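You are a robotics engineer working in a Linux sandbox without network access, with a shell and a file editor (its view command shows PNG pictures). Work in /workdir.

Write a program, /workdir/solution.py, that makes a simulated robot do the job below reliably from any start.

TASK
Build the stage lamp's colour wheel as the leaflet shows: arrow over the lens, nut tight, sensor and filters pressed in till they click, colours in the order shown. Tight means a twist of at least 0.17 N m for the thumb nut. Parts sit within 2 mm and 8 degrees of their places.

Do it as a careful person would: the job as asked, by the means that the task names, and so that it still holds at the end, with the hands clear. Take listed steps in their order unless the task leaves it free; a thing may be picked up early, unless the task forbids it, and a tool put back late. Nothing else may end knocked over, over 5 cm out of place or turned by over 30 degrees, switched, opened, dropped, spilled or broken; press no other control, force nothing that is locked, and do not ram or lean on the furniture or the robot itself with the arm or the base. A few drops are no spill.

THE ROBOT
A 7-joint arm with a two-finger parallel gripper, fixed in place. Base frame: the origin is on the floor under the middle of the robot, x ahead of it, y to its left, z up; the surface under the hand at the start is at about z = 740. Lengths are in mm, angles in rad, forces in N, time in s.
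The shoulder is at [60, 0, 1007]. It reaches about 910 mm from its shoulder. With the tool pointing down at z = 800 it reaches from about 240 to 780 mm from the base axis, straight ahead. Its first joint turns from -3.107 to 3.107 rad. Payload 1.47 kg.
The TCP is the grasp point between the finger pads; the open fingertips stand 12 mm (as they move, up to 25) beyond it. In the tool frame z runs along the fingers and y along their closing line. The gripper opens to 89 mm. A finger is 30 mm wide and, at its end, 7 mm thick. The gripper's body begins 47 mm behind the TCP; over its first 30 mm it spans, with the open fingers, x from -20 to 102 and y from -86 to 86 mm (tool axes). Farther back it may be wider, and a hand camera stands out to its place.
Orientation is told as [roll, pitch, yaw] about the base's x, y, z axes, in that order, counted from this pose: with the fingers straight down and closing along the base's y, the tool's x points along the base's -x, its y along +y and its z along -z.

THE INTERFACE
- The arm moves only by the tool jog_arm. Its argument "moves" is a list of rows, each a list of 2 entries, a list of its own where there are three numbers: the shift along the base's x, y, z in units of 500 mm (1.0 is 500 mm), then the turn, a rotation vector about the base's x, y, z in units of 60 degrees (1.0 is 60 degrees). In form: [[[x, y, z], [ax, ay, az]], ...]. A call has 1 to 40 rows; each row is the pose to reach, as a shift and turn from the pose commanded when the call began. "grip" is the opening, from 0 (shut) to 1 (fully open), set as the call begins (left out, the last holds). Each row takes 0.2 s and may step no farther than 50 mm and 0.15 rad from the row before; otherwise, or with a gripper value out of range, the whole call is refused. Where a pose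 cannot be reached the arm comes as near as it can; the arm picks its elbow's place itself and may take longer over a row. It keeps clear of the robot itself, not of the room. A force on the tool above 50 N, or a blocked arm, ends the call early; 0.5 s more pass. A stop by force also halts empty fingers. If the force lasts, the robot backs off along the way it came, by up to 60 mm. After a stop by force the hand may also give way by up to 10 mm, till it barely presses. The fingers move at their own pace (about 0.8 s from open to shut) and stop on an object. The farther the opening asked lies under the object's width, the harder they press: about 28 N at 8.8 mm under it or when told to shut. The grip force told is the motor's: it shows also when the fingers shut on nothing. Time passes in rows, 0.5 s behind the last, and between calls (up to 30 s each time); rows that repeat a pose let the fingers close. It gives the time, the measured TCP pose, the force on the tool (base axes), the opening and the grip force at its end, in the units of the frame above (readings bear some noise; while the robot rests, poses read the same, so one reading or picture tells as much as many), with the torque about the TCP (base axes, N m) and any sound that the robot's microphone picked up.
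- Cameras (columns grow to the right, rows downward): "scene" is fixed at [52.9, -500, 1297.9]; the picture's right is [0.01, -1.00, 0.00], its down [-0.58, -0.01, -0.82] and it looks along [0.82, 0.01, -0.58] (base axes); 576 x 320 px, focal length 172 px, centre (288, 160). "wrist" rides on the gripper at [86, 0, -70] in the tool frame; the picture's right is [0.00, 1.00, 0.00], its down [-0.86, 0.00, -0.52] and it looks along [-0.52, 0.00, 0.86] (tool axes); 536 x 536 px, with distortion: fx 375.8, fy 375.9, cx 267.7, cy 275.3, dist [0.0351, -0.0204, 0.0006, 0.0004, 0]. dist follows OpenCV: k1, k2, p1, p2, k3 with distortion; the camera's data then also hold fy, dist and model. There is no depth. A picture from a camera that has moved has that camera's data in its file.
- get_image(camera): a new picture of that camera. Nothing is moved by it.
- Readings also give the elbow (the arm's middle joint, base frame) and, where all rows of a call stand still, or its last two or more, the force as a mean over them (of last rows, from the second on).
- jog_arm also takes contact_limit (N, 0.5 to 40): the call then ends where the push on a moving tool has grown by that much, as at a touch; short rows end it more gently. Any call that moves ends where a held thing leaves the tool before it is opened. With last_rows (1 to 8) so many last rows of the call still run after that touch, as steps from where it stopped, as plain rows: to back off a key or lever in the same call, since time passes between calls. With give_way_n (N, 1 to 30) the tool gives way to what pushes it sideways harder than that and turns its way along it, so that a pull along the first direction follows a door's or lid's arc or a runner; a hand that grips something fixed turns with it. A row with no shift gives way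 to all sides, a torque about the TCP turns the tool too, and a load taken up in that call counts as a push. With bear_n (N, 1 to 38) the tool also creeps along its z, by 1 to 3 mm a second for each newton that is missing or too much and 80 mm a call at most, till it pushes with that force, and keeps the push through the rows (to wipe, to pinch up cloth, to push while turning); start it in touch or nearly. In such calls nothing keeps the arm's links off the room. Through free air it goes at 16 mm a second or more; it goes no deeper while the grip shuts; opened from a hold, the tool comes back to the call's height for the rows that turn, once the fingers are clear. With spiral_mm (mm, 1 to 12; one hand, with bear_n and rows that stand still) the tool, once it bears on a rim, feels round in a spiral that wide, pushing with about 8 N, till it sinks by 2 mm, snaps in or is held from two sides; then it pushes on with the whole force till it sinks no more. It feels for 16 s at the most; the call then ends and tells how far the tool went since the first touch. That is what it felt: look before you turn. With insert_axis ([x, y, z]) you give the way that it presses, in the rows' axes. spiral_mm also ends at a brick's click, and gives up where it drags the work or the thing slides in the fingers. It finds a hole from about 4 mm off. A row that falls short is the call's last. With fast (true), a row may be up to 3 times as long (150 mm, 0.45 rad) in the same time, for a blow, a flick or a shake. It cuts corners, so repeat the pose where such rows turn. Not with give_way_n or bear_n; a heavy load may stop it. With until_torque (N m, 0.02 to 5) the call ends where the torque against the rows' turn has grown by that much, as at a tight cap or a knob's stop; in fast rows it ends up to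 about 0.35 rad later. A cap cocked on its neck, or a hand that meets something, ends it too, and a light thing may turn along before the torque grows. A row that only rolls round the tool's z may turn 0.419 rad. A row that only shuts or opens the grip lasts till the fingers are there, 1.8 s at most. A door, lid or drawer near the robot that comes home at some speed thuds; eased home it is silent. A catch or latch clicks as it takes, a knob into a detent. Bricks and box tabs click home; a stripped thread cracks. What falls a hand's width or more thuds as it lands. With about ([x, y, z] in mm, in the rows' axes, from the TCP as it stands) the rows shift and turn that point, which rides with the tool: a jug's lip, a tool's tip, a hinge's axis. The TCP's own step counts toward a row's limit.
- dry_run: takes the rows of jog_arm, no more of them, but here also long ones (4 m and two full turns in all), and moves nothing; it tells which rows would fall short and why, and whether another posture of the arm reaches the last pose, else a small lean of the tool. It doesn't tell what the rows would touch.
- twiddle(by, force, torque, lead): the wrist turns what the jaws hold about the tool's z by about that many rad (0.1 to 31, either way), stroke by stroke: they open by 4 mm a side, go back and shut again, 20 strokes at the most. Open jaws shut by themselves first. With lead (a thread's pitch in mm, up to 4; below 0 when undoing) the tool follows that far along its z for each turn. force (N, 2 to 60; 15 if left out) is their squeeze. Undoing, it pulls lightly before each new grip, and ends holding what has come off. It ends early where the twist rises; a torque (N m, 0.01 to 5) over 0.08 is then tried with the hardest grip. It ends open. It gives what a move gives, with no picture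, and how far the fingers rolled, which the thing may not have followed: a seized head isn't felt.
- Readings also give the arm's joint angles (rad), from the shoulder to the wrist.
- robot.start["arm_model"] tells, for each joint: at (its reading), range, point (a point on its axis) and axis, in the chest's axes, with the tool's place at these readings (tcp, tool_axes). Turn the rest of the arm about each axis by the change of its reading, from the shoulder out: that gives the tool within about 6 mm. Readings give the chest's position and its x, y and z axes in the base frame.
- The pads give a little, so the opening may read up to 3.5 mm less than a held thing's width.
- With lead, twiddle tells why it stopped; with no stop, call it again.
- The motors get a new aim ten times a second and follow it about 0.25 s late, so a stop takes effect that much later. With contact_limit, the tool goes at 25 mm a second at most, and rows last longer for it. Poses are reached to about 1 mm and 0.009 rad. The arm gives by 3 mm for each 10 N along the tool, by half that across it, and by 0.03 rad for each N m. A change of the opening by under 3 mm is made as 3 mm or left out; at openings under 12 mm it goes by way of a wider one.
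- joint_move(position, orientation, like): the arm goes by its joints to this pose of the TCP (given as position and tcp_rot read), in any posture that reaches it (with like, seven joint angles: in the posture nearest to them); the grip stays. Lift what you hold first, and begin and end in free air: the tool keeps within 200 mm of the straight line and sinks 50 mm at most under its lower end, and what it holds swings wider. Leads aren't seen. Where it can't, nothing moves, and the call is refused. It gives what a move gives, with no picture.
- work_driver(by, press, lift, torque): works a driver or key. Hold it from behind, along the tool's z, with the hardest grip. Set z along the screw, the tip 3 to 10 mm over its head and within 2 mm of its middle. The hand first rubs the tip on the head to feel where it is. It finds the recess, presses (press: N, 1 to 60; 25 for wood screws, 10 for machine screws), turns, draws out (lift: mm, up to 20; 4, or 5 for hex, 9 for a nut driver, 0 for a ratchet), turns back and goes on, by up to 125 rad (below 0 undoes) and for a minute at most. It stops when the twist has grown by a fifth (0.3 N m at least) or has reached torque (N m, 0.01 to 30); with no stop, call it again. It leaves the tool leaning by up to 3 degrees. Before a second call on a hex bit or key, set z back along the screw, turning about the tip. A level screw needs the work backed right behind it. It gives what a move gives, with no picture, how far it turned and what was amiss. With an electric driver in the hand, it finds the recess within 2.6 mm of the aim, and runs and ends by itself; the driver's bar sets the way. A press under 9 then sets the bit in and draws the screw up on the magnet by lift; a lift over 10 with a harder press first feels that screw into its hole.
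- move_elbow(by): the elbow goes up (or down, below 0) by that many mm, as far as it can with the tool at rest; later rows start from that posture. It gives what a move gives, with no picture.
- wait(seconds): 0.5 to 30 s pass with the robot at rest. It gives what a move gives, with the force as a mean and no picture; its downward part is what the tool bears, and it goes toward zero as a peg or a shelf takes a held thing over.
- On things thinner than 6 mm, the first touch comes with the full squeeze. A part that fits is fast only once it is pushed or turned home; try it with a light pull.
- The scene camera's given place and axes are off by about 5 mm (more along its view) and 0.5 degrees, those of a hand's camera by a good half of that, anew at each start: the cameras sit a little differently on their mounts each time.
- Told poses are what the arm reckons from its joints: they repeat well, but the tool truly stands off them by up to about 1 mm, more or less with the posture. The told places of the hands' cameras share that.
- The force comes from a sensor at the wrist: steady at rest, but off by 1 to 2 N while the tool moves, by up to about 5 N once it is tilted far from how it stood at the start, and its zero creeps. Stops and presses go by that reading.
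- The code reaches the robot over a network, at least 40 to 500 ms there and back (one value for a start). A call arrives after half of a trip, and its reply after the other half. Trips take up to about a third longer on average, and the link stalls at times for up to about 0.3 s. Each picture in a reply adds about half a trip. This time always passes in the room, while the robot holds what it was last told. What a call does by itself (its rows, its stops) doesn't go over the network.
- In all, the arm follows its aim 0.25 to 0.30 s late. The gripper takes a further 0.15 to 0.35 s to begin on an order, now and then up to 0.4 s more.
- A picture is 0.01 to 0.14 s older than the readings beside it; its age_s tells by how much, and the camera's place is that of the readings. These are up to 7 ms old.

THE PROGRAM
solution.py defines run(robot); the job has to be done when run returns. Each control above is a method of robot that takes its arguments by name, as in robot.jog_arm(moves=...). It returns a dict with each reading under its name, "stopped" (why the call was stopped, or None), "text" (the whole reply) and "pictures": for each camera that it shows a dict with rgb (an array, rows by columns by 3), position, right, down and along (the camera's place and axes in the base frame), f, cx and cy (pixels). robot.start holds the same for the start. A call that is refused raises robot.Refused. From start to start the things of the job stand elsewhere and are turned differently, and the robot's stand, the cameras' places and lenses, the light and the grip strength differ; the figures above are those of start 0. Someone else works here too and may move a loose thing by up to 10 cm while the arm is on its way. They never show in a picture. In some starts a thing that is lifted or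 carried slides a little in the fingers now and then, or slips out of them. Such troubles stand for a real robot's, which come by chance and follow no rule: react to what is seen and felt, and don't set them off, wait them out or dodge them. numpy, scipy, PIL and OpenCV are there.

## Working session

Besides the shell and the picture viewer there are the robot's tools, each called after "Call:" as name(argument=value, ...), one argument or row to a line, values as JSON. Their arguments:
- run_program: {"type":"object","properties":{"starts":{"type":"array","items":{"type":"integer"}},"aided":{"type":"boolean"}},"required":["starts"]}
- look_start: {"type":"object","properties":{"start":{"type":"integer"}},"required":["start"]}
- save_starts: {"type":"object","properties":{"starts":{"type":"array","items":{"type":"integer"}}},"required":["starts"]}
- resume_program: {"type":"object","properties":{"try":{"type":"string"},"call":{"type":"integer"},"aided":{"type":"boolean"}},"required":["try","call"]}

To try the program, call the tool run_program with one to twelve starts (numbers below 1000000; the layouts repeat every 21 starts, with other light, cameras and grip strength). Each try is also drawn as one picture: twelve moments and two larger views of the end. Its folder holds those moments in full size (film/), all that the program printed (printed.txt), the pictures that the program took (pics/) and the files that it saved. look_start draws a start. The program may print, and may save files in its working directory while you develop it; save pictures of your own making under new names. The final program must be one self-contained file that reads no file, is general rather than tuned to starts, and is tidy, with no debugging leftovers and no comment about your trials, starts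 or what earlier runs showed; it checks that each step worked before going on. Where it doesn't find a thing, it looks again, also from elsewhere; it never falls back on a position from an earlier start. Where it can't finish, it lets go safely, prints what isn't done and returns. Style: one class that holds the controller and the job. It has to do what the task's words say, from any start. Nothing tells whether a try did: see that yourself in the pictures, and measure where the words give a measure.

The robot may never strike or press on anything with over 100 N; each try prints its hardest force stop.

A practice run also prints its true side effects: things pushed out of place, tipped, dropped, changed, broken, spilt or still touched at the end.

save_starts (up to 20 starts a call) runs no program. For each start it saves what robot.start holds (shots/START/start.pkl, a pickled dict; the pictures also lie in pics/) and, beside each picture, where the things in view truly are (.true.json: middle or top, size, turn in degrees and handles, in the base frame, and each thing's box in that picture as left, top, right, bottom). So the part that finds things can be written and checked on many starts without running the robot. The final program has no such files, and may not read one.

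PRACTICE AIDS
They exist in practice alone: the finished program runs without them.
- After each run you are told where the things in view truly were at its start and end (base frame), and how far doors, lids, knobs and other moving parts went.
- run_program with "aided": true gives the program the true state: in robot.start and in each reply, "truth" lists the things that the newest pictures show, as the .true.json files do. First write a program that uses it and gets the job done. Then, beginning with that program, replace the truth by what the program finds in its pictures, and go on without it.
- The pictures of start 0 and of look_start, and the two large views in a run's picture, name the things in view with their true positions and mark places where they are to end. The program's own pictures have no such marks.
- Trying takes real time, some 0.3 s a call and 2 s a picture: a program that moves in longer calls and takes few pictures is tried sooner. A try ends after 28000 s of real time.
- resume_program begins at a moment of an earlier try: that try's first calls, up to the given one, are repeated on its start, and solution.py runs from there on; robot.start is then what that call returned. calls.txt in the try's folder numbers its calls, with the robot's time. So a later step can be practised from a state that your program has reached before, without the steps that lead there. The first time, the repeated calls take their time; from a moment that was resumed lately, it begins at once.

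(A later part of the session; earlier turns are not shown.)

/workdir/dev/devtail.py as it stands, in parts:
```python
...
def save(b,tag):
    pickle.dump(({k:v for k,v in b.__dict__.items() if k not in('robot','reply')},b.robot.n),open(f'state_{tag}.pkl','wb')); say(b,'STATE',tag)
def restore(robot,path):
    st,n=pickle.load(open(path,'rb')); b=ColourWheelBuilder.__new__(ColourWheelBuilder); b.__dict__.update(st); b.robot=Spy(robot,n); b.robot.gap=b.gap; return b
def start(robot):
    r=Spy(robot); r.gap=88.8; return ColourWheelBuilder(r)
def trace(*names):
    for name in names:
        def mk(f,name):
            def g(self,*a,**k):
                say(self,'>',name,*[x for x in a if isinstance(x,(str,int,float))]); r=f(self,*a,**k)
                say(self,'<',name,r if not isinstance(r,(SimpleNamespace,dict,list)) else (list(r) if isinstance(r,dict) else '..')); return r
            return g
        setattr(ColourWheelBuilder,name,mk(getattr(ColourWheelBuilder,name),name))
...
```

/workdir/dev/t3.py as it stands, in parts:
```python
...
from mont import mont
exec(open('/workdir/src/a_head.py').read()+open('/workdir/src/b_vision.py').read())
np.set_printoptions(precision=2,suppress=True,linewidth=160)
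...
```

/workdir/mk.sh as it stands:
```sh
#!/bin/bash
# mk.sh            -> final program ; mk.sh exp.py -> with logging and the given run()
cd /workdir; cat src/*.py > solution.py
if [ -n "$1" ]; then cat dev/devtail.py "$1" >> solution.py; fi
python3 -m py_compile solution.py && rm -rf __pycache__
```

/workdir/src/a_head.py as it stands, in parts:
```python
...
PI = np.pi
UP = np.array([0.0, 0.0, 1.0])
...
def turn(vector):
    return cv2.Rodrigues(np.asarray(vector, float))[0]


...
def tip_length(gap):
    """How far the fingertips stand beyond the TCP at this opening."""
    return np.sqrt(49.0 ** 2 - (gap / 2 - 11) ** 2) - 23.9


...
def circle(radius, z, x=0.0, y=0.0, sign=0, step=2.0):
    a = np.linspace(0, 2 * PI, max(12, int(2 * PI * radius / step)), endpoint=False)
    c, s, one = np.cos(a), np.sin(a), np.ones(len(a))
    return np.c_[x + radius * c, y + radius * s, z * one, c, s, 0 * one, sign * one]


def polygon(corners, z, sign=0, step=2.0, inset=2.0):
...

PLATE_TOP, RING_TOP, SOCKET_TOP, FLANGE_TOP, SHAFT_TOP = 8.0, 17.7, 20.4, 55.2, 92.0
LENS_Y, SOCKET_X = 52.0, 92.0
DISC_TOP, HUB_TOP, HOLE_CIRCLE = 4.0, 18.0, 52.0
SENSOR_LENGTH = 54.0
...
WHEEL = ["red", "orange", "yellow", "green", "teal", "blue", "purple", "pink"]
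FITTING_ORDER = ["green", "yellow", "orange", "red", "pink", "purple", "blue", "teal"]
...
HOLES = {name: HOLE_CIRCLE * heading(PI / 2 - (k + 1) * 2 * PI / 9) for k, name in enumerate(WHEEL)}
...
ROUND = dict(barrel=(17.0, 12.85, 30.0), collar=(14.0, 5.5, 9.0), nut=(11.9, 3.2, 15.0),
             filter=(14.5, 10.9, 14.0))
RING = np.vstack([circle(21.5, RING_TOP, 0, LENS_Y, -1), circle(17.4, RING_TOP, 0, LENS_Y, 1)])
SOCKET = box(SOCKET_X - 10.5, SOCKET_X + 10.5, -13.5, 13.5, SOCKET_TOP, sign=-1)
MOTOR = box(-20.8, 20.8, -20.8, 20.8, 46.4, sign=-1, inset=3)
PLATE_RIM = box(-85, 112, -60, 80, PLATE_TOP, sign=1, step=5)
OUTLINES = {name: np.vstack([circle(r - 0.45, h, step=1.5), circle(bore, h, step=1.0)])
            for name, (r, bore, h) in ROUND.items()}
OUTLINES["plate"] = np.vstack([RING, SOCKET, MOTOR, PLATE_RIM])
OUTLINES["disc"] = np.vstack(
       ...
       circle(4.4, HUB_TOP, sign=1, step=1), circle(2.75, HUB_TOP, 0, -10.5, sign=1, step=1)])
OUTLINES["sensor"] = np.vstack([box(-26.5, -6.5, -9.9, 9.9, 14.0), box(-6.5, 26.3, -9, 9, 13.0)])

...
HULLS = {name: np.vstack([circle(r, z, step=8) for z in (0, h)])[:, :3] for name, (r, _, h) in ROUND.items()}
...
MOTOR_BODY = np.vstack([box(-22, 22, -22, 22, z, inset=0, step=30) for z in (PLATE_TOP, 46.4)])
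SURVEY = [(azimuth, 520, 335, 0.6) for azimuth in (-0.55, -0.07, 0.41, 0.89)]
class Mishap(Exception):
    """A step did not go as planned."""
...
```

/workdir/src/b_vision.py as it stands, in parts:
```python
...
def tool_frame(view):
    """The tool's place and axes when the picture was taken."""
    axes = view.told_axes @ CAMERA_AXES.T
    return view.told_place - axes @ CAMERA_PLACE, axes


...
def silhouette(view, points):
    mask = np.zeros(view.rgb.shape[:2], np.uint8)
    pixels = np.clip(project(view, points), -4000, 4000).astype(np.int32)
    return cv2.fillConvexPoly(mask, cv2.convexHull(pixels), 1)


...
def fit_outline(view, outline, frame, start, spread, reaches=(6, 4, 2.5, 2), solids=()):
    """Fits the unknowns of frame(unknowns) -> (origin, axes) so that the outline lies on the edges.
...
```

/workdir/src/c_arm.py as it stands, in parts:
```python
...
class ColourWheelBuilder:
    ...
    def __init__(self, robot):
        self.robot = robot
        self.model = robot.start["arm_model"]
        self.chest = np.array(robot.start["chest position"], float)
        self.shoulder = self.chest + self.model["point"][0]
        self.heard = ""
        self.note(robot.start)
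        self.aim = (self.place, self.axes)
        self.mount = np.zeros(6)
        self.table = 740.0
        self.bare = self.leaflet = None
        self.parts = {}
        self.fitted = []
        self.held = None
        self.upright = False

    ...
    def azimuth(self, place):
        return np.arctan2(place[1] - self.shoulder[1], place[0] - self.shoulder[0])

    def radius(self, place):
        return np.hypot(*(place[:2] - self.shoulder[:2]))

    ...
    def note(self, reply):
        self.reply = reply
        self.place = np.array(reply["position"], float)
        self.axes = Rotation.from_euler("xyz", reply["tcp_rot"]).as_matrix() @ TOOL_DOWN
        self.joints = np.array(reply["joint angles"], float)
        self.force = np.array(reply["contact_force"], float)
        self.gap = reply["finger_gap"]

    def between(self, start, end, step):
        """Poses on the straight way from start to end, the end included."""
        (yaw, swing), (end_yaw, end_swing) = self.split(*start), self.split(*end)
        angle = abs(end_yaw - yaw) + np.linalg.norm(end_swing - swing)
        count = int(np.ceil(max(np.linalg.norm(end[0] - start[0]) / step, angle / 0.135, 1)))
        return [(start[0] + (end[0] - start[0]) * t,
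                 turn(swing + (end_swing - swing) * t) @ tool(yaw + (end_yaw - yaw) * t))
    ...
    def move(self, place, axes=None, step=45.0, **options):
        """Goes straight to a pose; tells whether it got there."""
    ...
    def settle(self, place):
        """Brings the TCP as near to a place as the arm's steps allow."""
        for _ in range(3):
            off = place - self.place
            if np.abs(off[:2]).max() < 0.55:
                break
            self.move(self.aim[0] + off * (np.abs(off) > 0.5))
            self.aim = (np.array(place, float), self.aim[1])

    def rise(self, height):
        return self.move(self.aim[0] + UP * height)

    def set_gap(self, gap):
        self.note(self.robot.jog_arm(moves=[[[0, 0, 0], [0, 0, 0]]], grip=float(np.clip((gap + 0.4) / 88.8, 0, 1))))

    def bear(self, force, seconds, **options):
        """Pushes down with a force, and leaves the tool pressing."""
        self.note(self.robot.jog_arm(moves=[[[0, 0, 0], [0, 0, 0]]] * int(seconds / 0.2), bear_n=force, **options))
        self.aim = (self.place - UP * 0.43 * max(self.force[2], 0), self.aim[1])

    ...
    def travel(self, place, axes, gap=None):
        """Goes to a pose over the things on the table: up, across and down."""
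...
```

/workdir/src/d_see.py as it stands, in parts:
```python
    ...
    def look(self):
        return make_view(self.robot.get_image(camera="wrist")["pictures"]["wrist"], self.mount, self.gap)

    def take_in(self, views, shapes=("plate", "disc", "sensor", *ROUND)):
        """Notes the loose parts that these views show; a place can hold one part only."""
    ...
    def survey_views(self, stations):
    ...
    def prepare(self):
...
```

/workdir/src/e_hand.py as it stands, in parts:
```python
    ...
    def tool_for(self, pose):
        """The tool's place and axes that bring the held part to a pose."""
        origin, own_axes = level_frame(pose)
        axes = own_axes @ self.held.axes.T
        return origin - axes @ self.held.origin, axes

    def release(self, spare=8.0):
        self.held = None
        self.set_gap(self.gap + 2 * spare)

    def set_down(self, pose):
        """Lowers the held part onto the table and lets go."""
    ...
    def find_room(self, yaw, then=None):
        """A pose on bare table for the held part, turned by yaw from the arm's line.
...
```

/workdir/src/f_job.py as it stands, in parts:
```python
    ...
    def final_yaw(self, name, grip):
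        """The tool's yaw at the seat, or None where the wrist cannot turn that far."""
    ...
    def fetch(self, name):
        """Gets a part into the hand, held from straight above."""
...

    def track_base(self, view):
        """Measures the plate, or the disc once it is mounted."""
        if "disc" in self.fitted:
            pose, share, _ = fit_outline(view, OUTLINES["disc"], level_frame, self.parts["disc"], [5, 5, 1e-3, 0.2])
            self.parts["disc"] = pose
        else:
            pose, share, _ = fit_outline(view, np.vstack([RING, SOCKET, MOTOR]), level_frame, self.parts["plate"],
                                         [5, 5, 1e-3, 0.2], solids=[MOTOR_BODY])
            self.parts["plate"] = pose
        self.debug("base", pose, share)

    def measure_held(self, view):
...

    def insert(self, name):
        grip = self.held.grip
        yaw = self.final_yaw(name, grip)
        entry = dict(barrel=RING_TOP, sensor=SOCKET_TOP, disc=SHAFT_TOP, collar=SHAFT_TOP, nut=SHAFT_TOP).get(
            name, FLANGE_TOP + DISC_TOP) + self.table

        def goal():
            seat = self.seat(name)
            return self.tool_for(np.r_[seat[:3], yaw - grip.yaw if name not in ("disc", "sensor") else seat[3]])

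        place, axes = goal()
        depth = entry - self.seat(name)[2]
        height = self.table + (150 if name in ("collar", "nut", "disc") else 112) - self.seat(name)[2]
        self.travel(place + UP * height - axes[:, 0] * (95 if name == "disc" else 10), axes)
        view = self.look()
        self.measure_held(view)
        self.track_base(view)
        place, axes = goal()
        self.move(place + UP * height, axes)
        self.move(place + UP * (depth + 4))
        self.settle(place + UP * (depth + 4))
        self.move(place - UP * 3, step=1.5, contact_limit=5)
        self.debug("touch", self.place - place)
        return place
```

View /workdir/tmp/a.png

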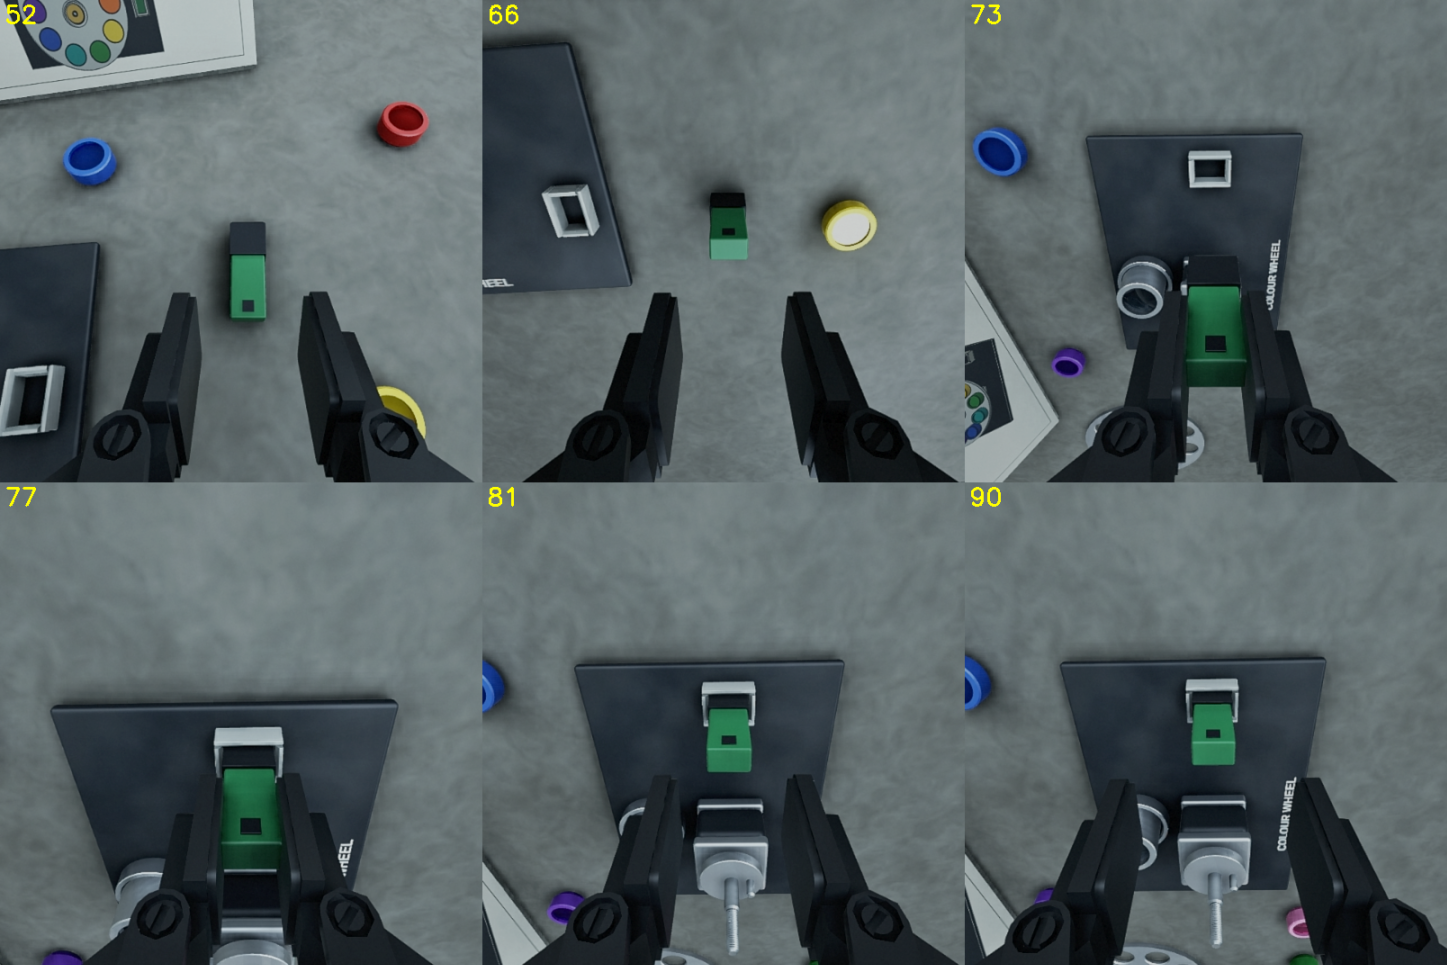

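```bash
cd /workdir && python3 - <<'E'
p='src/a_head.py'; s=open(p).read()
s=s.replace("= 8.0, 17.7, 20.4, 55.2, 92.0","= 9.0, 17.7, 20.4, 55.2, 92.0")
s+='''STEPS = ["barrel", "sensor", "disc", "collar", "nut", *FITTING_ORDER]
TIGHT, TIGHT_ENOUGH = 0.25, 0.19
'''
open(p,'w').write(s)
p='src/c_arm.py'; s=open(p).read()
s=s.replace('''        self.heard = ""
        self.note(robot.start)''','''        self.heard = ""
        self.held = None
        self.note(robot.start)''').replace('''        self.fitted = []
        self.held = None
''','''        self.fitted = []
''')
s=s.replace('''        self.gap = reply["finger_gap"]
''','''        self.gap = reply["finger_gap"]
        self.heard += str(reply.get("heard") or "")
        if self.held and self.gap < self.held.gap - 4:
            name, self.held, self.aim = self.held.name, None, (self.place, self.axes)
            if name != "disc":
                self.parts[name] = np.r_[self.place[:2], self.table, 0.0]
            raise Mishap(f"the {name} slipped out of the fingers")
''')
open(p,'w').write(s)
p='src/f_job.py'; s=open(p).read()
a=s.index("    def insert(")
s=s[:a]+'''    def seat_tool(self, name):
        """The tool's pose with the held part at its seat."""
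        seat, grip = self.seat(name), self.held.grip
        if self.shape(name) in ROUND:
            seat[3] = self.final_yaw(name, grip) - grip.yaw
        return self.tool_for(seat)

    def insert(self, name):
        """Lowers the held part onto its seat."""
        seat = self.seat(name)[2] - self.table
        on_shaft = name in ("disc", "collar", "nut")
        entry = SHAFT_TOP if on_shaft else dict(barrel=RING_TOP, sensor=SOCKET_TOP).get(name, FLANGE_TOP + DISC_TOP)
        over = UP * ((150 if on_shaft else 112) - seat)
        short = dict(nut=7.5, sensor=2.5).get(name, 2.5 if name in WHEEL else 1.5)
        for _ in range(3):
            place, axes = self.seat_tool(name)
            self.travel(place + over - axes[:, 0] * (95 if name == "disc" else 10), axes)
            view = self.look()
            self.measure_held(view)
            self.track_base(view)
            place, axes = self.seat_tool(name)
            self.move(place + over, axes)
            self.move(place + UP * (entry - seat + 4))
            self.settle(place + UP * (entry - seat + 4))
            self.move(place - UP * 3, step=1.5, contact_limit=4)
            self.debug("touch", name, self.place - place)
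            if self.place[2] - place[2] > short:
                self.bear(6, 1.0, spiral_mm=3)
                self.debug("spiral", self.place - place, self.reply["stopped"])
            if self.place[2] - place[2] <= short:
                return
            self.move(place + over)
        raise Mishap(f"the {name} does not go into its place")

    def press(self, name):
        """Presses a part from above, harder and harder, until it clicks."""
        top = self.seat(name)[:3] + UP * HULLS[self.shape(name)][:, 2].max()
        gap = 13 if name in WHEEL else 0
        above = top + UP * (tip_length(gap) + 7)
        self.move(np.r_[self.aim[0][:2], above[2]])
        self.set_gap(gap)
        self.settle(above)
        self.move(above - UP * 10, step=1.5, contact_limit=3)
        for force in (10, 18, 26, 33, 38):
            if "snap" in self.heard:
                break
            self.bear(force, 1.6)
        proud = self.place[2] - tip_length(self.gap) - top[2]
        self.debug("press", name, force, proud, self.heard)
        self.move(above)
        if "snap" not in self.heard or abs(proud) > 1.5:
            raise Mishap(f"the {name} did not click")

    def twist_held(self):
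        """Turns the nut on with the hardest grip; gives the twist that it withstands."""
        rest = self.reply["moment"][2]
        self.set_gap(0)
        rows = [[[0, 0, 0], [0, 0, -0.0175 * k * 3 / PI]] for k in range(1, 31)]
        self.note(self.robot.jog_arm(moves=rows, until_torque=TIGHT))
        self.aim = (self.aim[0], self.axes)
        twist = self.reply["moment"][2] - rest
        self.set_gap(36)
        return twist

    def tighten(self):
        """Runs the nut down its thread and tightens it."""
        self.held = None
        for _ in range(6):
            self.note(self.robot.twiddle(by=20, force=15, torque=TIGHT, lead=1.0))
            self.aim = (self.place, self.axes)
            if self.reply["stopped"] or _ >= 2:
                twist = self.twist_held()
                self.debug("twist", twist)
                if twist > TIGHT_ENOUGH:
                    return
        raise Mishap("the nut does not get tight")

    def check(self, name):
        """Looks whether a part sits in its place."""
        seat, shape = self.seat(name), self.shape(name)
        self.move(np.r_[self.aim[0][:2], self.table + (175 if name in ("disc", "collar", "nut") else 150)], grip=0.8)
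        view = self.look()
        pose, share, _ = fit_outline(view, OUTLINES[shape], level_frame, seat, [5, 5, 1e-3, 1e-3 if shape in ROUND else 0.2])
        self.debug("check", name, pose - seat, share)
        self.parts[name] = pose

    def fit(self, name):
        self.fetch(name)
        self.heard = ""
        self.insert(name)
        if name == "nut":
            self.tighten()
        else:
            self.release(3.0 if name in WHEEL else 6.0)
        if name == "sensor" or name in WHEEL:
            self.press(name)
        self.check(name)
        self.fitted.append(name)

    def recover(self, name):
        if self.held:
            self.set_down(self.find_room(PI - self.held.grip.yaw))
        self.upright = False if name == "sensor" else self.upright
        self.move(np.r_[self.aim[0][:2], max(self.aim[0][2], self.table + 150)], grip=1.0)
        self.look()
        plate = self.parts["plate"]
        found = self.take_in(self.survey_views(SURVEY))
        self.parts["plate"] = plate
        if name not in found:
            raise RuntimeError(f"{name} lost")

    def build(self):
        if self.bare is None:
            self.prepare()
        for name in STEPS:
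            for attempt in range(4):
                if name in self.fitted:
                    break
                try:
                    self.fit(name)
                except Mishap as mishap:
                    self.debug("MISHAP", mishap)
                    print(mishap)
                    self.recover(name)
        self.rise(100)
'''
open(p,'w').write(s)
E
cat >> dev/devtail.py <<'E'
def _after(name,tag):
    f=getattr(ColourWheelBuilder,name)
    def g(self,*a): r=f(self,*a); save(self,tag(*a)); return r
    setattr(ColourWheelBuilder,name,g)
_after('prepare',lambda:'prep'); _after('fit',lambda n:n)
E
cat > dev/full.py <<'E'
trace('fit','bring_near','set_down','recover')
def run(robot):
    start(robot).build()
E
./mk.sh dev/full.py
```

```text
(no output)
```

Call:
run_program(
  starts=[2],
  aided=true,
)

```text
start 2: the program crashed; ended at 526 s after 171 calls; force stops 0; side effects: none; picture: runs/014_start2/film.png
truly, at the start (base frame, mm): motor plate middle [583.0, 84.0, 786.0], turned -96.0 degrees; lens barrel middle [407.0, 80.0, 755.0], turned 65.0 degrees; wheel disc middle [680.0, 340.0, 749.0], turned -90.0 degrees; clamp collar middle [564.0, -275.0, 744.0], turned -106.0 degrees; wheel sensor middle [679.0, -94.0, 747.0], turned 92.0 degrees; thumb nut middle [521.0, 460.0, 747.0], turned 98.0 degrees; red filter middle [690.0, -219.0, 747.0], turned 84.0 degrees; orange filter middle [520.0, 379.0, 747.0], turned -58.0 degrees; yellow filter middle [526.0, -148.0, 747.0], turned -27.0 degrees; green filter middle [507.0, 322.0, 747.0], turned -10.0 degrees; teal filter middle [467.0, 495.0, 747.0], turned -96.0 degrees; blue filter middle [700.0, -17.0, 747.0], turned 162.0 degrees; purple filter middle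 [722.0, 186.0, 747.0], turned -158.0 degrees; pink filter middle [510.0, 238.0, 747.0], turned -6.0 degrees
truly, at the end (base frame, mm): motor plate middle [583.0, 84.0, 786.0], turned -96.0 degrees; wheel disc middle [575.0, 98.0, 804.0], turned -96.0 degrees; thumb nut middle [575.0, 99.0, 829.0], turned 48.0 degrees; orange filter middle [520.0, 379.0, 747.0], turned -58.0 degrees; green filter middle [507.0, 322.0, 747.0], turned -10.0 degrees; teal filter middle [467.0, 495.0, 747.0], turned -96.0 degrees; purple filter middle [722.0, 186.0, 747.0], turned -158.0 degrees; pink filter middle [510.0, 238.0, 747.0], turned -6.0 degrees
the fingers missed the barrel
the nut does not get tight
Traceback (most recent call last):
  File "solution.py", line 1108, in build
    self.fit(name)
    ~~~~~~~~^^^^^^
  File "solution.py", line 1155, in g
    say(self,'>',name,*[x for x in a if isinstance(x,(str,int,float))]); r=f(self,*a,**k)
                                                                           ~^^^^^^^^^^^^^
  File "solution.py", line 1162, in g
    def g(self,*a): r=f(self,*a); save(self,tag(*a)); return r
                      ~^^^^^^^^^
  File "solution.py", line 1080, in fit
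    self.tighten()
    ~~~~~~~~~~~~^^
  File "solution.py", line 1064, in tighten
    raise Mishap("the nut does not get tight")
<run_path>.Mishap: the nut does not get tight

During handling of the above exception, another exception occurred:

Traceback (most recent call last):
  File "solution.py", line 1167, in run
    start(robot).build()
    ~~~~~~~~~~~~~~~~~~^^
  File "solution.py", line 1112, in build
    self.recover(name)
    ~~~~~~~~~~~~^^^^^^
  File "solution.py", line 1155, in g
    say(self,'>',name,*[x for x in a if isinstance(x,(str,int,float))]); r=f(self,*a,**k)
                                                                           ~^^^^^^^^^^^^^
  File "solution.py", line 1098, in recover
    raise RuntimeError(f"{name} lost")
RuntimeError: nut lost
```

```bash
cd /workdir; cat > dev/lg.sh <<'E'
#!/bin/bash
# summary lines of a run's log
for r in "$@"; do d=$(ls -d /workdir/runs/$r*); echo "== $d"; grep -v -E '^#[0-9]+ ([0-9]+s (jog_a|joint|twidd|< |STATE|held|> fit)|image)' $d/log.txt | cut -c1-170; tail -5 $d/printed.txt; done
E
chmod +x dev/lg.sh; dev/lg.sh 014
```

```text
== /workdir/runs/014_start2
#23 62s locate barrel [407.03  78.89 739.68  -0.  ] 0.8456375838926175
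#30 69s MISHAP the fingers missed the barrel
#30 69s > recover barrel
#42 94s locate barrel [401.9   23.32 739.68  -0.  ] 0.8926174496644296
#49 102s in hand [ 0.39 -0.07 -1.   -0.28 -0.4  -0.  ] 0.9932885906040269
#49 102s base [574.62  97.94 739.68   4.61] 0.9137055837563451
#52 108s touch barrel [ 0.05  0.43 -0.2 ]
#55 110s check barrel [ 0.63  0.14  0.   -0.  ] 0.912751677852349
#57 112s locate sensor [678.25 -95.14 739.68   1.61] 0.8409090909090909
#61 118s > set_down
#63 124s set down [0.4  0.45 0.4 ]
#67 131s locate sensor [608.5  -98.9  739.68   2.97] 0.8977272727272727
#71 136s > set_down
#75 144s set down [ 0.06 -0.17  1.7 ]
#79 148s locate sensor [548.67 -79.78 739.68  -0.16] 0.5978260869565217
#85 156s in hand [-1.1   0.28  1.85 -0.18  2.23 -0.08] 0.6739130434782609
#85 156s base [574.98  98.01 739.68   4.6 ] 0.7622950819672131
#88 161s touch sensor [0.3  0.87 1.1 ]
#97 173s press sensor 26 0.17011722582026323 snap
#100 175s check sensor [ 0.17  0.03 -0.    0.01] 0.8586956521739131
#102 180s locate disc [679.88 338.77 739.68   4.71] 0.6910377358490566
#109 190s in hand [ 0.9  -0.06 -0.8  -0.1  -0.22 -0.11] 0.8629283489096573
#109 190s base [575.29  97.79 739.68   4.6 ] 0.6593406593406594
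#113 198s touch disc [-0.12 -0.37 16.1 ]
#114 202s spiral [-0.52  0.13 -0.1 ] stopped in row 5: it sank and bears again, or is held from two sides; the commanded pose is now the measured one
#117 204s check disc [ 0.01 -0.18  0.   -0.  ] 0.7374429223744292
#119 207s locate collar [ 563.49 -275.86  739.68   -0.  ] 0.7444444444444445
#125 214s in hand [-0.53 -0.04 -0.15 -0.01 -0.29 -0.  ] 0.9444444444444444
#125 214s base [575.02  97.37 794.88   4.6 ] 0.6595744680851063
#128 220s touch collar [-0.13 -0.04 -0.3 ]
#131 223s check collar [ 0.17 -0.44  0.   -0.  ] 0.8222222222222222
#133 225s locate nut [520.85 458.7  739.68   0.  ] 1.0
#139 232s in hand [-0.46 -0.06 -0.21 -0.03 -0.43 -0.  ] 1.0
#139 232s base [574.94  97.39 794.88   4.6 ] 0.6009389671361502
#142 236s touch nut [-0.36  0.4   7.8 ]
#143 243s spiral [-0.96  0.5   5.7 ] stopped in row 5: it sank and bears again, or is held from two sides; the commanded pose is now the measured one
#149 405s twist -0.05
#153 457s twist -0.05
#157 498s twist -0.03
#161 515s twist 0.009999999999999998
#161 515s MISHAP the nut does not get tight
#161 515s > recover nut
    say(self,'>',name,*[x for x in a if isinstance(x,(str,int,float))]); r=f(self,*a,**k)
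                                                                           ~^^^^^^^^^^^^^
  File "solution.py", line 1098, in recover
    raise RuntimeError(f"{name} lost")
RuntimeError: nut lost
```

```bash
cd /workdir && sed -n '/^#22 /,/^#31 /p;/^#140 /,/^#161 /p' runs/014_start2/log.txt | cut -c1-290; ls -l --time-style=full-iso runs/014_start2/*.pkl | awk '{print $7,$9}' | sed -n '1p;5p;9p;14p;20p;25p;30,40p'; nproc; uptime
```

```text
#22 62s jog_a17 {'grip': 0.57} p[406.2, 79.7, 853.5] r[-0.002, 0.003, -2.964] F[0.0, 0.4, 0.3] gap 50.8/0.0 q[ 0.2 -0.2 -0.   2.6  0.   0.7  0. ]   
#23 image
#23 62s locate barrel [407.03  78.89 739.68  -0.  ] 0.8456375838926175
#24 63s jog_a2  p[408.2, 79.2, 800.0] r[-0.002, 0.002, -2.967] F[0.1, 0.3, 0.3] gap 50.8/0.0 q[ 0.2 -0.  -0.   2.7  0.   0.5  0. ]   
#25 63s jog_a1  p[406.3, 78.9, 800.1] r[-0.002, 0.003, -2.965] F[0.0, 0.3, 0.2] gap 50.8/0.0 q[ 0.2 -0.1 -0.   2.7  0.   0.5  0. ]   
#26 64s jog_a1  p[407.4, 79.1, 800.1] r[-0.002, 0.003, -2.965] F[0.0, 0.2, 0.2] gap 50.8/0.0 q[ 0.2 -0.  -0.   2.7  0.   0.5  0. ]   
#27 66s jog_a5 {'contact_limit': 5} p[406.7, 79.2, 783.0] r[-0.002, 0.002, -2.965] F[0.0, 0.3, 0.3] gap 50.8/0.1 q[ 0.2  0.  -0.   2.7  0.   0.5  0. ]   
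#28 67s jog_a1 {'grip': 0.27} p[406.6, 79.2, 783.0] r[-0.002, 0.002, -2.965] F[-0.1, 0.3, 0.4] gap 23.9/0.3 q[ 0.2  0.  -0.   2.7  0.   0.5  0. ]   
#29 69s jog_a1 {'grip': 0.57} p[406.6, 79.2, 783.0] r[-0.002, 0.002, -2.965] F[0.0, 0.3, 0.3] gap 50.8/0.0 q[ 0.2  0.  -0.   2.7  0.   0.5  0. ]   
#30 69s jog_a1  p[406.6, 79.1, 813.0] r[-0.002, 0.002, -2.965] F[-0.2, 0.2, 0.0] gap 50.8/0.0 q[ 0.2 -0.1 -0.   2.6  0.   0.6  0. ]   
#30 69s MISHAP the fingers missed the barrel
#30 69s > recover barrel
#31 70s jog_a2 {'grip': 1.0} p[406.8, 78.9, 889.6] r[-0.002, 0.002, -2.965] F[-0.1, 0.2, -0.2] gap 88.8/0.1 q[ 0.2 -0.3 -0.   2.6  0.   0.9  0. ]   
#140 233s jog_a1  p[575.4, 97.6, 919.8] r[-0.002, 0.005, -2.946] F[0.0, -0.1, -0.2] gap 23.9/24.0 q[ 0.1  0.2  0.1  1.9 -0.   1.   0. ]   
#141 234s jog_a2  p[575.6, 97.8, 867.2] r[-0.002, 0.009, -2.946] F[-0.1, -0.1, -0.4] gap 23.9/23.9 q[ 0.1  0.3  0.1  2.  -0.1  0.9  0. ]   
#142 236s jog_a12 {'contact_limit': 4} p[575.0, 98.2, 860.4] r[-0.002, 0.007, -2.946] F[-0.3, 0.2, -0.4] gap 23.9/24.0 q[ 0.1  0.3  0.1  2.  -0.1  0.9  0. ] stopped in row 7: the force on the tool changed by as much as was asked; the commanded pose now lies on the row's line, as far alo {'
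#142 236s touch nut [-0.36  0.4   7.8 ]
#143 243s jog_a5 {'bear_n': 6, 'spiral_mm': 3} p[574.4, 98.3, 858.3] r[-0.002, 0.024, -2.951] F[0.3, 0.0, 0.8] gap 23.9/23.5 q[ 0.1  0.3  0.1  2.  -0.1  0.8  0. ] stopped in row 5: it sank and bears again, or is held from two sides; the commanded pose is now the measured one {'the tool wen
#143 243s spiral [-0.96  0.5   5.7 ] stopped in row 5: it sank and bears again, or is held from two sides; the commanded pose is now the measured one
#144 307s twidd {'by': 20, 'force': 15, 'torque': 0.25, 'lead': 1.0} p[574.3, 97.9, 856.0] r[-0.009, -0.021, 0.541] F[-0.4, -0.3, 0.1] gap 36.8/0.1 q[ 0.4  0.3 -0.3  2.   0.1  0.8  2.7]  {'fingers rolled': 18.5, 'strokes': 7} 
#145 368s twidd {'by': 20, 'force': 15, 'torque': 0.25, 'lead': 1.0} p[574.1, 97.9, 852.9] r[-0.003, -0.026, 0.537] F[-0.6, -0.3, 0.3] gap 35.6/0.0 q[ 0.5  0.3 -0.3  2.   0.1  0.8  2.7]  {'fingers rolled': 15.708, 'strokes': 6} 
#146 401s twidd {'by': 20, 'force': 15, 'torque': 0.25, 'lead': 1.0} p[574.5, 98.1, 852.6] r[-0.002, 0.021, -3.051] F[-0.7, -0.3, 0.5] gap 35.6/0.1 q[ 0.1  0.3  0.1  2.  -0.   0.8  0.1] the twist at the wrist rose to the torque asked for {'fingers rolled': 3.194, 'strokes': 4} 
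#147 402s jog_a1 {'grip': 0.0} p[574.5, 98.2, 852.6] r[-0.004, 0.021, -3.051] F[-0.7, 0.2, 0.5] gap 23.2/27.5 q[ 0.1  0.3  0.1  2.  -0.   0.8  0.1]   
#148 404s jog_a30 {'until_torque': 0.25} p[574.6, 98.2, 852.6] r[-0.002, 0.021, -3.1] F[-0.6, 0.0, 0.3] gap 23.7/27.8 q[ 0.1  0.3  0.1  2.  -0.   0.8  0.2] stopped in row 4: the torque grew by the amount asked; the commanded pose is now the measured one {'stopped in row 4': 'the torque gre
#149 405s jog_a1 {'grip': 0.41} p[574.6, 98.2, 852.6] r[-0.002, 0.021, -3.1] F[-0.6, -0.1, 0.4] gap 36.4/0.1 q[ 0.1  0.3  0.1  2.  -0.   0.8  0.2]   
#149 405s twist -0.05
#150 454s twidd {'by': 20, 'force': 15, 'torque': 0.25, 'lead': 1.0} p[573.6, 98.4, 852.7] r[-0.012, 0.018, 2.64] F[-0.7, -0.2, 0.2] gap 35.6/0.0 q[ 0.4  0.3 -0.3  2.   0.1  0.8  0.6] the twist at the wrist rose to the torque asked for {'fingers rolled': 6.72, 'strokes': 7} 
#151 455s jog_a1 {'grip': 0.0} p[573.6, 98.4, 852.7] r[-0.012, 0.016, 2.64] F[-0.4, -0.1, 0.3] gap 23.2/27.7 q[ 0.4  0.3 -0.3  2.   0.1  0.8  0.6]   
#152 456s jog_a30 {'until_torque': 0.25} p[573.8, 98.5, 853.0] r[-0.01, 0.017, 2.63] F[-0.8, -0.1, 0.4] gap 23.7/28.1 q[ 0.4  0.3 -0.3  2.   0.1  0.8  0.6] stopped in row 3: the torque grew by the amount asked; the commanded pose is now the measured one {'stopped in row 3': 'the torque gre
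#153 457s jog_a1 {'grip': 0.41} p[573.8, 98.5, 853.0] r[-0.01, 0.017, 2.632] F[-0.7, -0.1, 0.3] gap 36.4/0.1 q[ 0.4  0.3 -0.3  2.   0.1  0.8  0.6]   
#153 457s twist -0.05
#154 494s twidd {'by': 20, 'force': 15, 'torque': 0.25, 'lead': 1.0} p[574.3, 98.0, 853.4] r[0.021, -0.004, -1.613] F[-0.8, 0.0, 0.3] gap 35.6/0.1 q[ 0.2  0.3 -0.   2.  -0.   0.8 -1.3] the twist at the wrist rose to the torque asked for {'fingers rolled': 3.718, 'strokes': 5} 
#155 495s jog_a1 {'grip': 0.0} p[574.3, 98.1, 853.4] r[0.021, -0.004, -1.611] F[1.1, 0.1, 0.3] gap 23.7/27.7 q[ 0.2  0.3 -0.   2.  -0.   0.8 -1.3]   
#156 496s jog_a30 {'until_torque': 0.25} p[574.3, 98.2, 853.4] r[0.019, -0.003, -1.621] F[-0.4, 0.2, 0.4] gap 23.7/28.3 q[ 0.2  0.3 -0.   2.  -0.   0.8 -1.3] stopped in row 3: the torque grew by the amount asked; the commanded pose is now the measured one {'stopped in row 3': 'the torque g
#157 498s jog_a1 {'grip': 0.41} p[574.3, 98.2, 853.4] r[0.019, -0.003, -1.621] F[-0.7, -0.1, 0.2] gap 36.8/0.1 q[ 0.2  0.3 -0.   2.  -0.   0.8 -1.3]   
#157 498s twist -0.03
#158 511s twidd {'by': 20, 'force': 15, 'torque': 0.25, 'lead': 1.0} p[574.3, 98.3, 853.3] r[0.016, 0.003, -2.116] F[-1.1, 0.0, 0.3] gap 35.6/0.1 q[ 0.2  0.3 -0.1  2.   0.   0.8 -0.8] the twist at the wrist rose to the torque asked for {'fingers rolled': 0.367, 'strokes': 2} 
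#159 513s jog_a1 {'grip': 0.0} p[574.3, 98.3, 853.3] r[0.016, 0.003, -2.116] F[-0.9, -0.3, 0.2] gap 23.7/28.6 q[ 0.2  0.3 -0.1  2.   0.   0.8 -0.8]   
#160 514s jog_a30 {'until_torque': 0.25} p[574.4, 98.3, 853.3] r[0.016, 0.003, -2.119] F[-0.9, 0.1, 0.2] gap 23.7/28.4 q[ 0.2  0.3 -0.1  2.   0.   0.8 -0.8] stopped in row 3: the torque grew by the amount asked; the commanded pose is now the measured one {'stopped in row 3': 'the torque gr
#161 515s jog_a1 {'grip': 0.41} p[574.4, 98.3, 853.3] r[0.016, 0.003, -2.119] F[-0.7, 0.0, 0.4] gap 36.4/0.0 q[ 0.2  0.3 -0.1  2.   0.   0.8 -0.8]   
04:36:08.257473049 runs/014_start2/state_barrel.pkl
04:36:59.488952206 runs/014_start2/state_sensor.pkl
04:34:27.243192028 runs/014_start2/v008.pkl
04:35:22.060192293 runs/014_start2/v023.pkl
04:35:53.876828900 runs/014_start2/v042.pkl
04:36:35.524323296 runs/014_start2/v079.pkl
04:37:28.224288262 runs/014_start2/v117.pkl
04:37:30.692884428 runs/014_start2/v119.pkl
04:37:37.827008844 runs/014_start2/v125.pkl
04:37:48.100693249 runs/014_start2/v131.pkl
04:37:50.239141775 runs/014_start2/v133.pkl
04:37:56.968286971 runs/014_start2/v139.pkl
04:45:00.532267949 runs/014_start2/v163.pkl
04:45:03.273966234 runs/014_start2/v165.pkl
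04:45:04.862976361 runs/014_start2/v167.pkl
04:45:06.405198227 runs/014_start2/v169.pkl
04:45:08.014385796 runs/014_start2/v171.pkl
2
 04:46:00 up  1:24,  0 users,  load average: 0.18, 0.08, 0.02
```

```bash
cd /workdir && python3 - <<'E'
p='src/f_job.py'; s=open(p).read()
a=s.index("    def track_base("); b=s.index("    def seat_tool(")
s=s[:a]+'''    def wheel_outline(self):
        """The mounted disc as it looks now: its rim, its empty holes and the filters in the others."""
        outline = [DISC_FACE]
        for name, (x, y, _) in HOLES.items():
            if name in self.fitted:
                outline.append(OUTLINES["filter"][::2] + [x, y, 0, 0, 0, 0, 0])
            else:
                outline.append(circle(HOLE_RADIUS, DISC_TOP, x, y, sign=1))
        solids = [HULLS["filter"] + HOLES[name] for name in WHEEL if name in self.fitted]
        tall = HUB_TOP + 9 * ("collar" in self.fitted) + 15 * ("nut" in self.fitted)
        return np.vstack(outline), solids + [np.vstack([circle(16, z, step=8) for z in (DISC_TOP, tall)])]

    def track_base(self, view):
        """Measures the plate, or the disc once it is mounted. Gives how far it had moved."""
        mounted = "disc" in self.fitted
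        name = "disc" if mounted else "plate"
        outline, solids = self.wheel_outline() if mounted else (PLATE_MARKS, [MOTOR_BODY])
        known = self.parts[name]
        pose, share, _ = fit_outline(view, outline, level_frame, known, [5, 5, 1e-3, 0.2], solids=solids)
        self.debug("base", pose, share)
        if share < 0.5:
            raise Mishap(f"the {name} is not where it was")
        self.parts[name] = pose

    def measure_held(self, view):
        """Measures how the part sits in the fingers, and blanks it out of the view."""
        held, (place, axes) = self.held, tool_frame(view)
        shape = self.shape(held.name)
        close = SimpleNamespace(**{**vars(view), "clear": view.clear if shape == "disc" else np.ones_like(view.clear)})
        spin = 1e-3 if shape in ROUND else 2.0

        def frame(v):
            return place + axes @ (held.origin + v[:3]), axes @ turn(v[3:] / 100) @ held.axes

        values, share, _ = fit_outline(close, OUTLINES[shape], frame, np.zeros(6), [1, 1, 1e-3, 1e-3, 1e-3, spin])
        self.debug("in hand", values, share, *fit_outline(close, OUTLINES[shape], frame, np.zeros(6), [2, 1, 2, 0.5, 5, spin], (10, 6, 4, 2.5, 2))[:2])
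        if share > 0.6:
            held.origin, held.axes = held.origin + values[:3], turn(values[3:] / 100) @ held.axes
        view.clear &= 1 - silhouette(view, (held.hull @ held.axes.T + held.origin) @ axes.T + place)

'''+s[b:]
s=s.replace('''short = dict(nut=7.5,''','''short = dict(nut=7.0,''')
s=s.replace('''            self.move(place - UP * 3, step=1.5, contact_limit=4)
            self.debug("touch", name, self.place - place)
            if self.place[2] - place[2] > short:
                self.bear(6, 1.0, spiral_mm=3)
''','''            for limit in (3, 6):
                self.move(np.r_[self.aim[0][:2], place[2] - 3], step=1.5, contact_limit=limit)
                self.debug("touch", name, self.place - place)
                if self.place[2] - place[2] <= short:
                    break
            else:
                self.bear(6, 1.0, spiral_mm=3)
                self.aim = (self.place, self.axes)
                self.move(self.place, axes)
''')
a=s.index("    def twist_held("); b=s.index("    def check(")
s=s[:a]+'''    def withstands(self, torque):
        """Turns the nut on with the hardest grip; tells whether the twist rose to this torque."""
        self.set_gap(0)
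        rows = [[[0, 0, 0], [0, 0, -0.0175 * k * 3 / PI]] for k in range(1, 31)]
        self.note(self.robot.jog_arm(moves=rows, until_torque=torque))
        self.aim = (self.place, self.axes)
        risen = "torque" in (self.reply["stopped"] or "")
        self.set_gap(36)
        return risen

    def tighten(self):
        """Runs the nut down its thread and tightens it."""
        self.held, rolled = None, 0.0
        while rolled < 70:
            self.note(self.robot.twiddle(by=20 if rolled < 40 else 6, force=15, torque=TIGHT, lead=1.0))
            self.aim = (self.place, self.axes)
            rolled += max(self.reply["fingers rolled"], 5.0)
            if (self.reply["stopped"] or rolled > 40) and (self.withstands(TIGHT) or self.withstands(TIGHT_ENOUGH)):
                return
        raise Mishap("the nut does not get tight")

'''+s[b:]
a=s.index("    def recover("); b=s.index("    def build(")
s=s[:a]+'''    def search(self, name):
        """Looks for a loose part: over the place where it was last, then over the whole table."""
        last = self.parts[name]
        stations = [(self.azimuth(last), np.clip(self.radius(last) - 60, 400, 620), 260, 0.6)]
        for group in (stations, SURVEY):
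            views = self.survey_views(group)
            if name in self.take_in(views, ("disc", "sensor", *ROUND)):
                return
        raise RuntimeError(f"{name} lost")

    def recover(self, name):
        if self.held:
            self.set_down(self.find_room(PI - self.held.grip.yaw))
        self.upright = False if name == "sensor" else self.upright
        self.move(np.r_[self.aim[0][:2], max(self.aim[0][2], self.table + 150)], grip=1.0)
        self.search(name)

'''+s[b:]
open(p,'w').write(s)

p='src/a_head.py'; s=open(p).read()
a=s.index('OUTLINES["plate"]'); b=s.index('OUTLINES["sensor"]')
s=s[:a]+'''PLATE_MARKS = np.vstack([RING, SOCKET, MOTOR])
DISC_FACE = np.vstack([circle(70.9, DISC_TOP, step=4), circle(8.85, DISC_TOP, 0, HOLE_CIRCLE),
                       polygon([(0, 40), (-7, 28), (7, 28)], DISC_TOP, sign=1, step=1)])
OUTLINES["plate"] = np.vstack([PLATE_MARKS, PLATE_RIM])
OUTLINES["disc"] = np.vstack(
    [DISC_FACE, circle(4.4, HUB_TOP, sign=1, step=1), circle(2.75, HUB_TOP, 0, -10.5, sign=1, step=1)]
    + [circle(HOLE_RADIUS, DISC_TOP, x, y, sign=1, step=3) for x, y, _ in HOLES.values()])
'''+s[b:]
s=s.replace("DISC_TOP, HUB_TOP, HOLE_CIRCLE = 4.0, 18.0, 52.0","DISC_TOP, HUB_TOP, HOLE_CIRCLE, HOLE_RADIUS = 4.0, 18.0, 52.0, 13.2").replace("0.25, 0.19","0.25, 0.2")
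open(p,'w').write(s)

p='src/c_arm.py'; s=open(p).read()
s=s.replace('''        for _ in range(3):
            off = place - self.place
''','''        for _ in range(3):
            tip = self.held.origin if self.held else np.array([0, 0, tip_length(self.gap)])
            off = place + self.aim[1] @ tip - self.place - self.axes @ tip
''').replace('''"""Brings the TCP as near to a place as the arm's steps allow."""''','''"""Corrects the aim until what the tool carries is where it would be with the TCP at this place."""''')
open(p,'w').write(s)
E
cat > dev/e3.py <<'E'
trace('fit','bring_near','set_down','recover')
def run(robot):
    b=restore(robot,'/workdir/runs/014_start2/state_collar.pkl'); b.robot.n=161; b.note(robot.start); b.aim=(b.place,b.axes); b.robot.gap=b.gap
    b.check('nut'); b.fitted.append('nut'); b.build()
E
./mk.sh dev/e3.py
```

```text
(no output)
```

Call:
resume_program(
  try="014_start2",
  call=146,
  aided=true,
)

```text
start 2: the program ran to its end; ended at 711 s after 239 calls; force stops 0; side effects: none; picture: runs/015_start2/film.png
truly, at the start (base frame, mm): motor plate middle [583.0, 84.0, 786.0], turned -96.0 degrees; lens barrel middle [407.0, 80.0, 755.0], turned 65.0 degrees; wheel disc middle [680.0, 340.0, 749.0], turned -90.0 degrees; clamp collar middle [564.0, -275.0, 744.0], turned -106.0 degrees; wheel sensor middle [679.0, -94.0, 747.0], turned 92.0 degrees; thumb nut middle [521.0, 460.0, 747.0], turned 98.0 degrees; red filter middle [690.0, -219.0, 747.0], turned 84.0 degrees; orange filter middle [520.0, 379.0, 747.0], turned -58.0 degrees; yellow filter middle [526.0, -148.0, 747.0], turned -27.0 degrees; green filter middle [507.0, 322.0, 747.0], turned -10.0 degrees; teal filter middle [467.0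, 495.0, 747.0], turned -96.0 degrees; blue filter middle [700.0, -17.0, 747.0], turned 162.0 degrees; purple filter middle [722.0, 186.0, 747.0], turned -158.0 degrees; pink filter middle [510.0, 238.0, 747.0], turned -6.0 degrees
truly, at the end (base frame, mm): motor plate middle [584.0, 84.0, 786.0], turned -96.0 degrees; lens barrel middle [627.0, 93.0, 764.0], turned 61.0 degrees; wheel disc middle [576.0, 98.0, 804.0], turned -96.0 degrees; clamp collar middle [576.0, 98.0, 817.0], turned -65.0 degrees; wheel sensor middle [566.0, 7.0, 776.0], turned -96.0 degrees; thumb nut middle [575.0, 99.0, 829.0], turned 52.0 degrees; red filter middle [612.0, 61.0, 802.0], turned 148.0 degrees; orange filter middle [579.0, 46.0, 802.0], turned -97.0 degrees; yellow filter middle [545.0, 56.0, 802.0], turned -36.0 degrees; green filter middle [525.0, 86.0, 802.0], turned -120.0 degrees; teal filter middle [529.0, 121.0, 802.0], turned -82.0 degrees; blue filter middle [554.0, 146.0, 802.0], turned -172.0 degrees; purple filter middle [590.0, 148.0, 802.0], turned 136.0 degrees; pink filter middle [619.0, 127.0, 802.0], turned -91.0 degrees; leaflet middle [863.0, 72.0, 873.0], turned -90.0 degrees
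the disc is not where it was
the disc is not where it was
```

```bash
cd /workdir; dev/lg.sh 015
```

```text
== /workdir/runs/015_start2
#163 402s check nut [-0.8  0.1  0.  -0. ] 0.8208955223880597
#165 404s locate green [506.52 321.14 739.68  -0.  ] 0.9761904761904762
#174 415s in hand [-0.36 -0.1   0.    0.   -0.    0.  ] 0.9047619047619048 [-1.3  -0.12  0.74 -0.   -1.29  0.  ] 0.8888888888888888
#174 415s base [575.12  97.53 794.88   4.61] 0.5038167938931297
#177 419s touch green [0.26 1.14 3.  ]
#178 420s touch green [0.36 0.94 1.6 ]
#188 435s press green 33 -0.4170412074598744 snap
#191 437s check green [ 0.2   0.71  0.   -0.  ] 0.8174603174603174
#193 441s locate yellow [ 525.65 -148.64  739.68   -0.  ] 0.8571428571428571
#202 450s in hand [-0.56  0.05 -0.   -0.   -0.    0.  ] 0.8333333333333334 [-0.65  0.08  0.03 -0.06 -0.94 -0.  ] 0.8571428571428571
#202 450s base [575.06  98.1  794.88   4.61] 0.4742268041237113
#202 450s MISHAP the disc is not where it was
#202 450s > recover yellow
#202 450s > set_down
#205 456s set down [ 0.64 -0.13  0.1 ]
#212 464s locate yellow [510.76 -60.37 739.68  -0.  ] 0.8492063492063492
#221 473s in hand [-0.24  0.03 -0.   -0.   -0.   -0.  ] 0.8571428571428571 [-0.54  0.06  0.21 -0.08 -1.3  -0.  ] 0.9047619047619048
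#221 473s base [575.02  97.78 794.88   4.61] 0.4896373056994819
#221 473s MISHAP the disc is not where it was
#221 473s > recover yellow
#221 473s > set_down
#224 478s set down [ 0.58  0.06 -0.1 ]
#231 487s locate yellow [510.9  -60.   739.68  -0.  ] 0.8333333333333334
#238 494s in hand [-0.03  0.07  0.   -0.   -0.    0.  ] 0.8571428571428571 [-0.85  0.03  0.66 -0.02 -1.27 -0.  ] 0.9047619047619048
#238 494s base [575.2   97.62 794.88   4.61] 0.5274151436031331
#241 498s touch yellow [-0.37  0.47  2.  ]
#251 512s press yellow 33 -0.5170527221251859 snap
#254 514s check yellow [ 0.49 -0.29 -0.    0.  ] 0.5952380952380952
#256 517s locate orange [519.46 377.88 739.68  -0.  ] 0.9126984126984127
#263 525s in hand [ 0.03 -0.08  0.    0.   -0.   -0.  ] 0.9365079365079365 [-0.63 -0.11  0.54 -0.01 -0.89 -0.  ] 0.9444444444444444
#263 525s base [575.14  96.96 794.88   4.6 ] 0.6203208556149733
#267 529s touch orange [-0.09  0.61  2.7 ]
#268 531s touch orange [0.31 0.51 1.7 ]
#276 544s press orange 33 -0.5170758100069861 snap
#279 546s check orange [-0.14  0.41  0.   -0.  ] 0.873015873015873
#281 549s locate red [ 689.44 -220.37  739.68   -0.  ] 0.9047619047619048
#289 559s in hand [-0.53 -0.08  0.   -0.    0.   -0.  ] 0.9444444444444444 [-1.68 -0.03  0.95 -0.04 -1.24 -0.  ] 0.9206349206349206
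#289 559s base [575.24  97.62 794.88   4.6 ] 0.7455919395465995
#293 564s touch red [-0.32 -0.13  1.3 ]
#300 576s press red 33 -0.8330834658398771 snap
#303 578s check red [ 0.07 -0.23  0.   -0.  ] 0.9126984126984127
#306 582s locate pink [509.5  237.46 739.68  -0.  ] 0.8968253968253969
#314 592s in hand [-0.1  -0.09  0.    0.    0.   -0.  ] 0.9126984126984127 [-0.03  0.18  2.25 -0.24  8.21  0.  ] 0.7380952380952381
#314 592s base [575.18  97.39 794.88   4.61] 0.6801007556675063
#317 596s touch pink [-0.22  0.66  0.8 ]
#323 606s press pink 26 -0.8003459207008063 snap
#326 608s check pink [ 0.02  0.19  0.   -0.  ] 0.8492063492063492
#328 612s locate purple [722.26 185.02 739.68   0.  ] 1.0
#335 622s in hand [-0.09 -0.12  0.    0.    0.   -0.  ] 0.9126984126984127 [-0.89 -0.15  0.68  0.04 -0.83  0.  ] 0.9523809523809523
#335 622s base [575.15  97.2  794.88   4.6 ] 0.6157303370786517
#339 626s touch purple [-0.32  0.6   1.4 ]
#347 641s press purple 38 -0.506577281519867 snap
#350 644s check purple [ 0.15  0.62  0.   -0.  ] 0.6904761904761905
#352 646s locate blue [699.07 -17.88 739.68   0.  ] 0.9365079365079365
#359 655s in hand [-0.5  -0.14  0.   -0.    0.   -0.  ] 0.8888888888888888 [-1.24 -0.1   0.62  0.03 -0.77  0.  ] 0.9206349206349206
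#359 655s base [575.2   97.46 794.88   4.6 ] 0.7136363636363636
#365 662s touch blue [-0.22 -0.35  1.2 ]
#373 676s press blue 38 -0.4342140843176594 snap
#376 679s check blue [ 0.28  0.09 -0.    0.  ] 0.9444444444444444
#378 682s locate teal [467.38 494.4  739.68  -0.  ] 0.8968253968253969
#385 691s in hand [-0.03  0.02  0.   -0.    0.   -0.  ] 0.9285714285714286 [-1.09  0.04  0.88 -0.08 -1.49 -0.  ] 0.9206349206349206
#385 691s base [575.61  97.6  794.88   4.6 ] 0.6962305986696231
#388 695s touch teal [ 0.07 -0.21  1.2 ]
#396 708s press teal 33 -0.09328772136825592 snap
#399 710s check teal [ 0.   -0.55  0.   -0.  ] 0.9206349206349206
the disc is not where it was
the disc is not where it was
```

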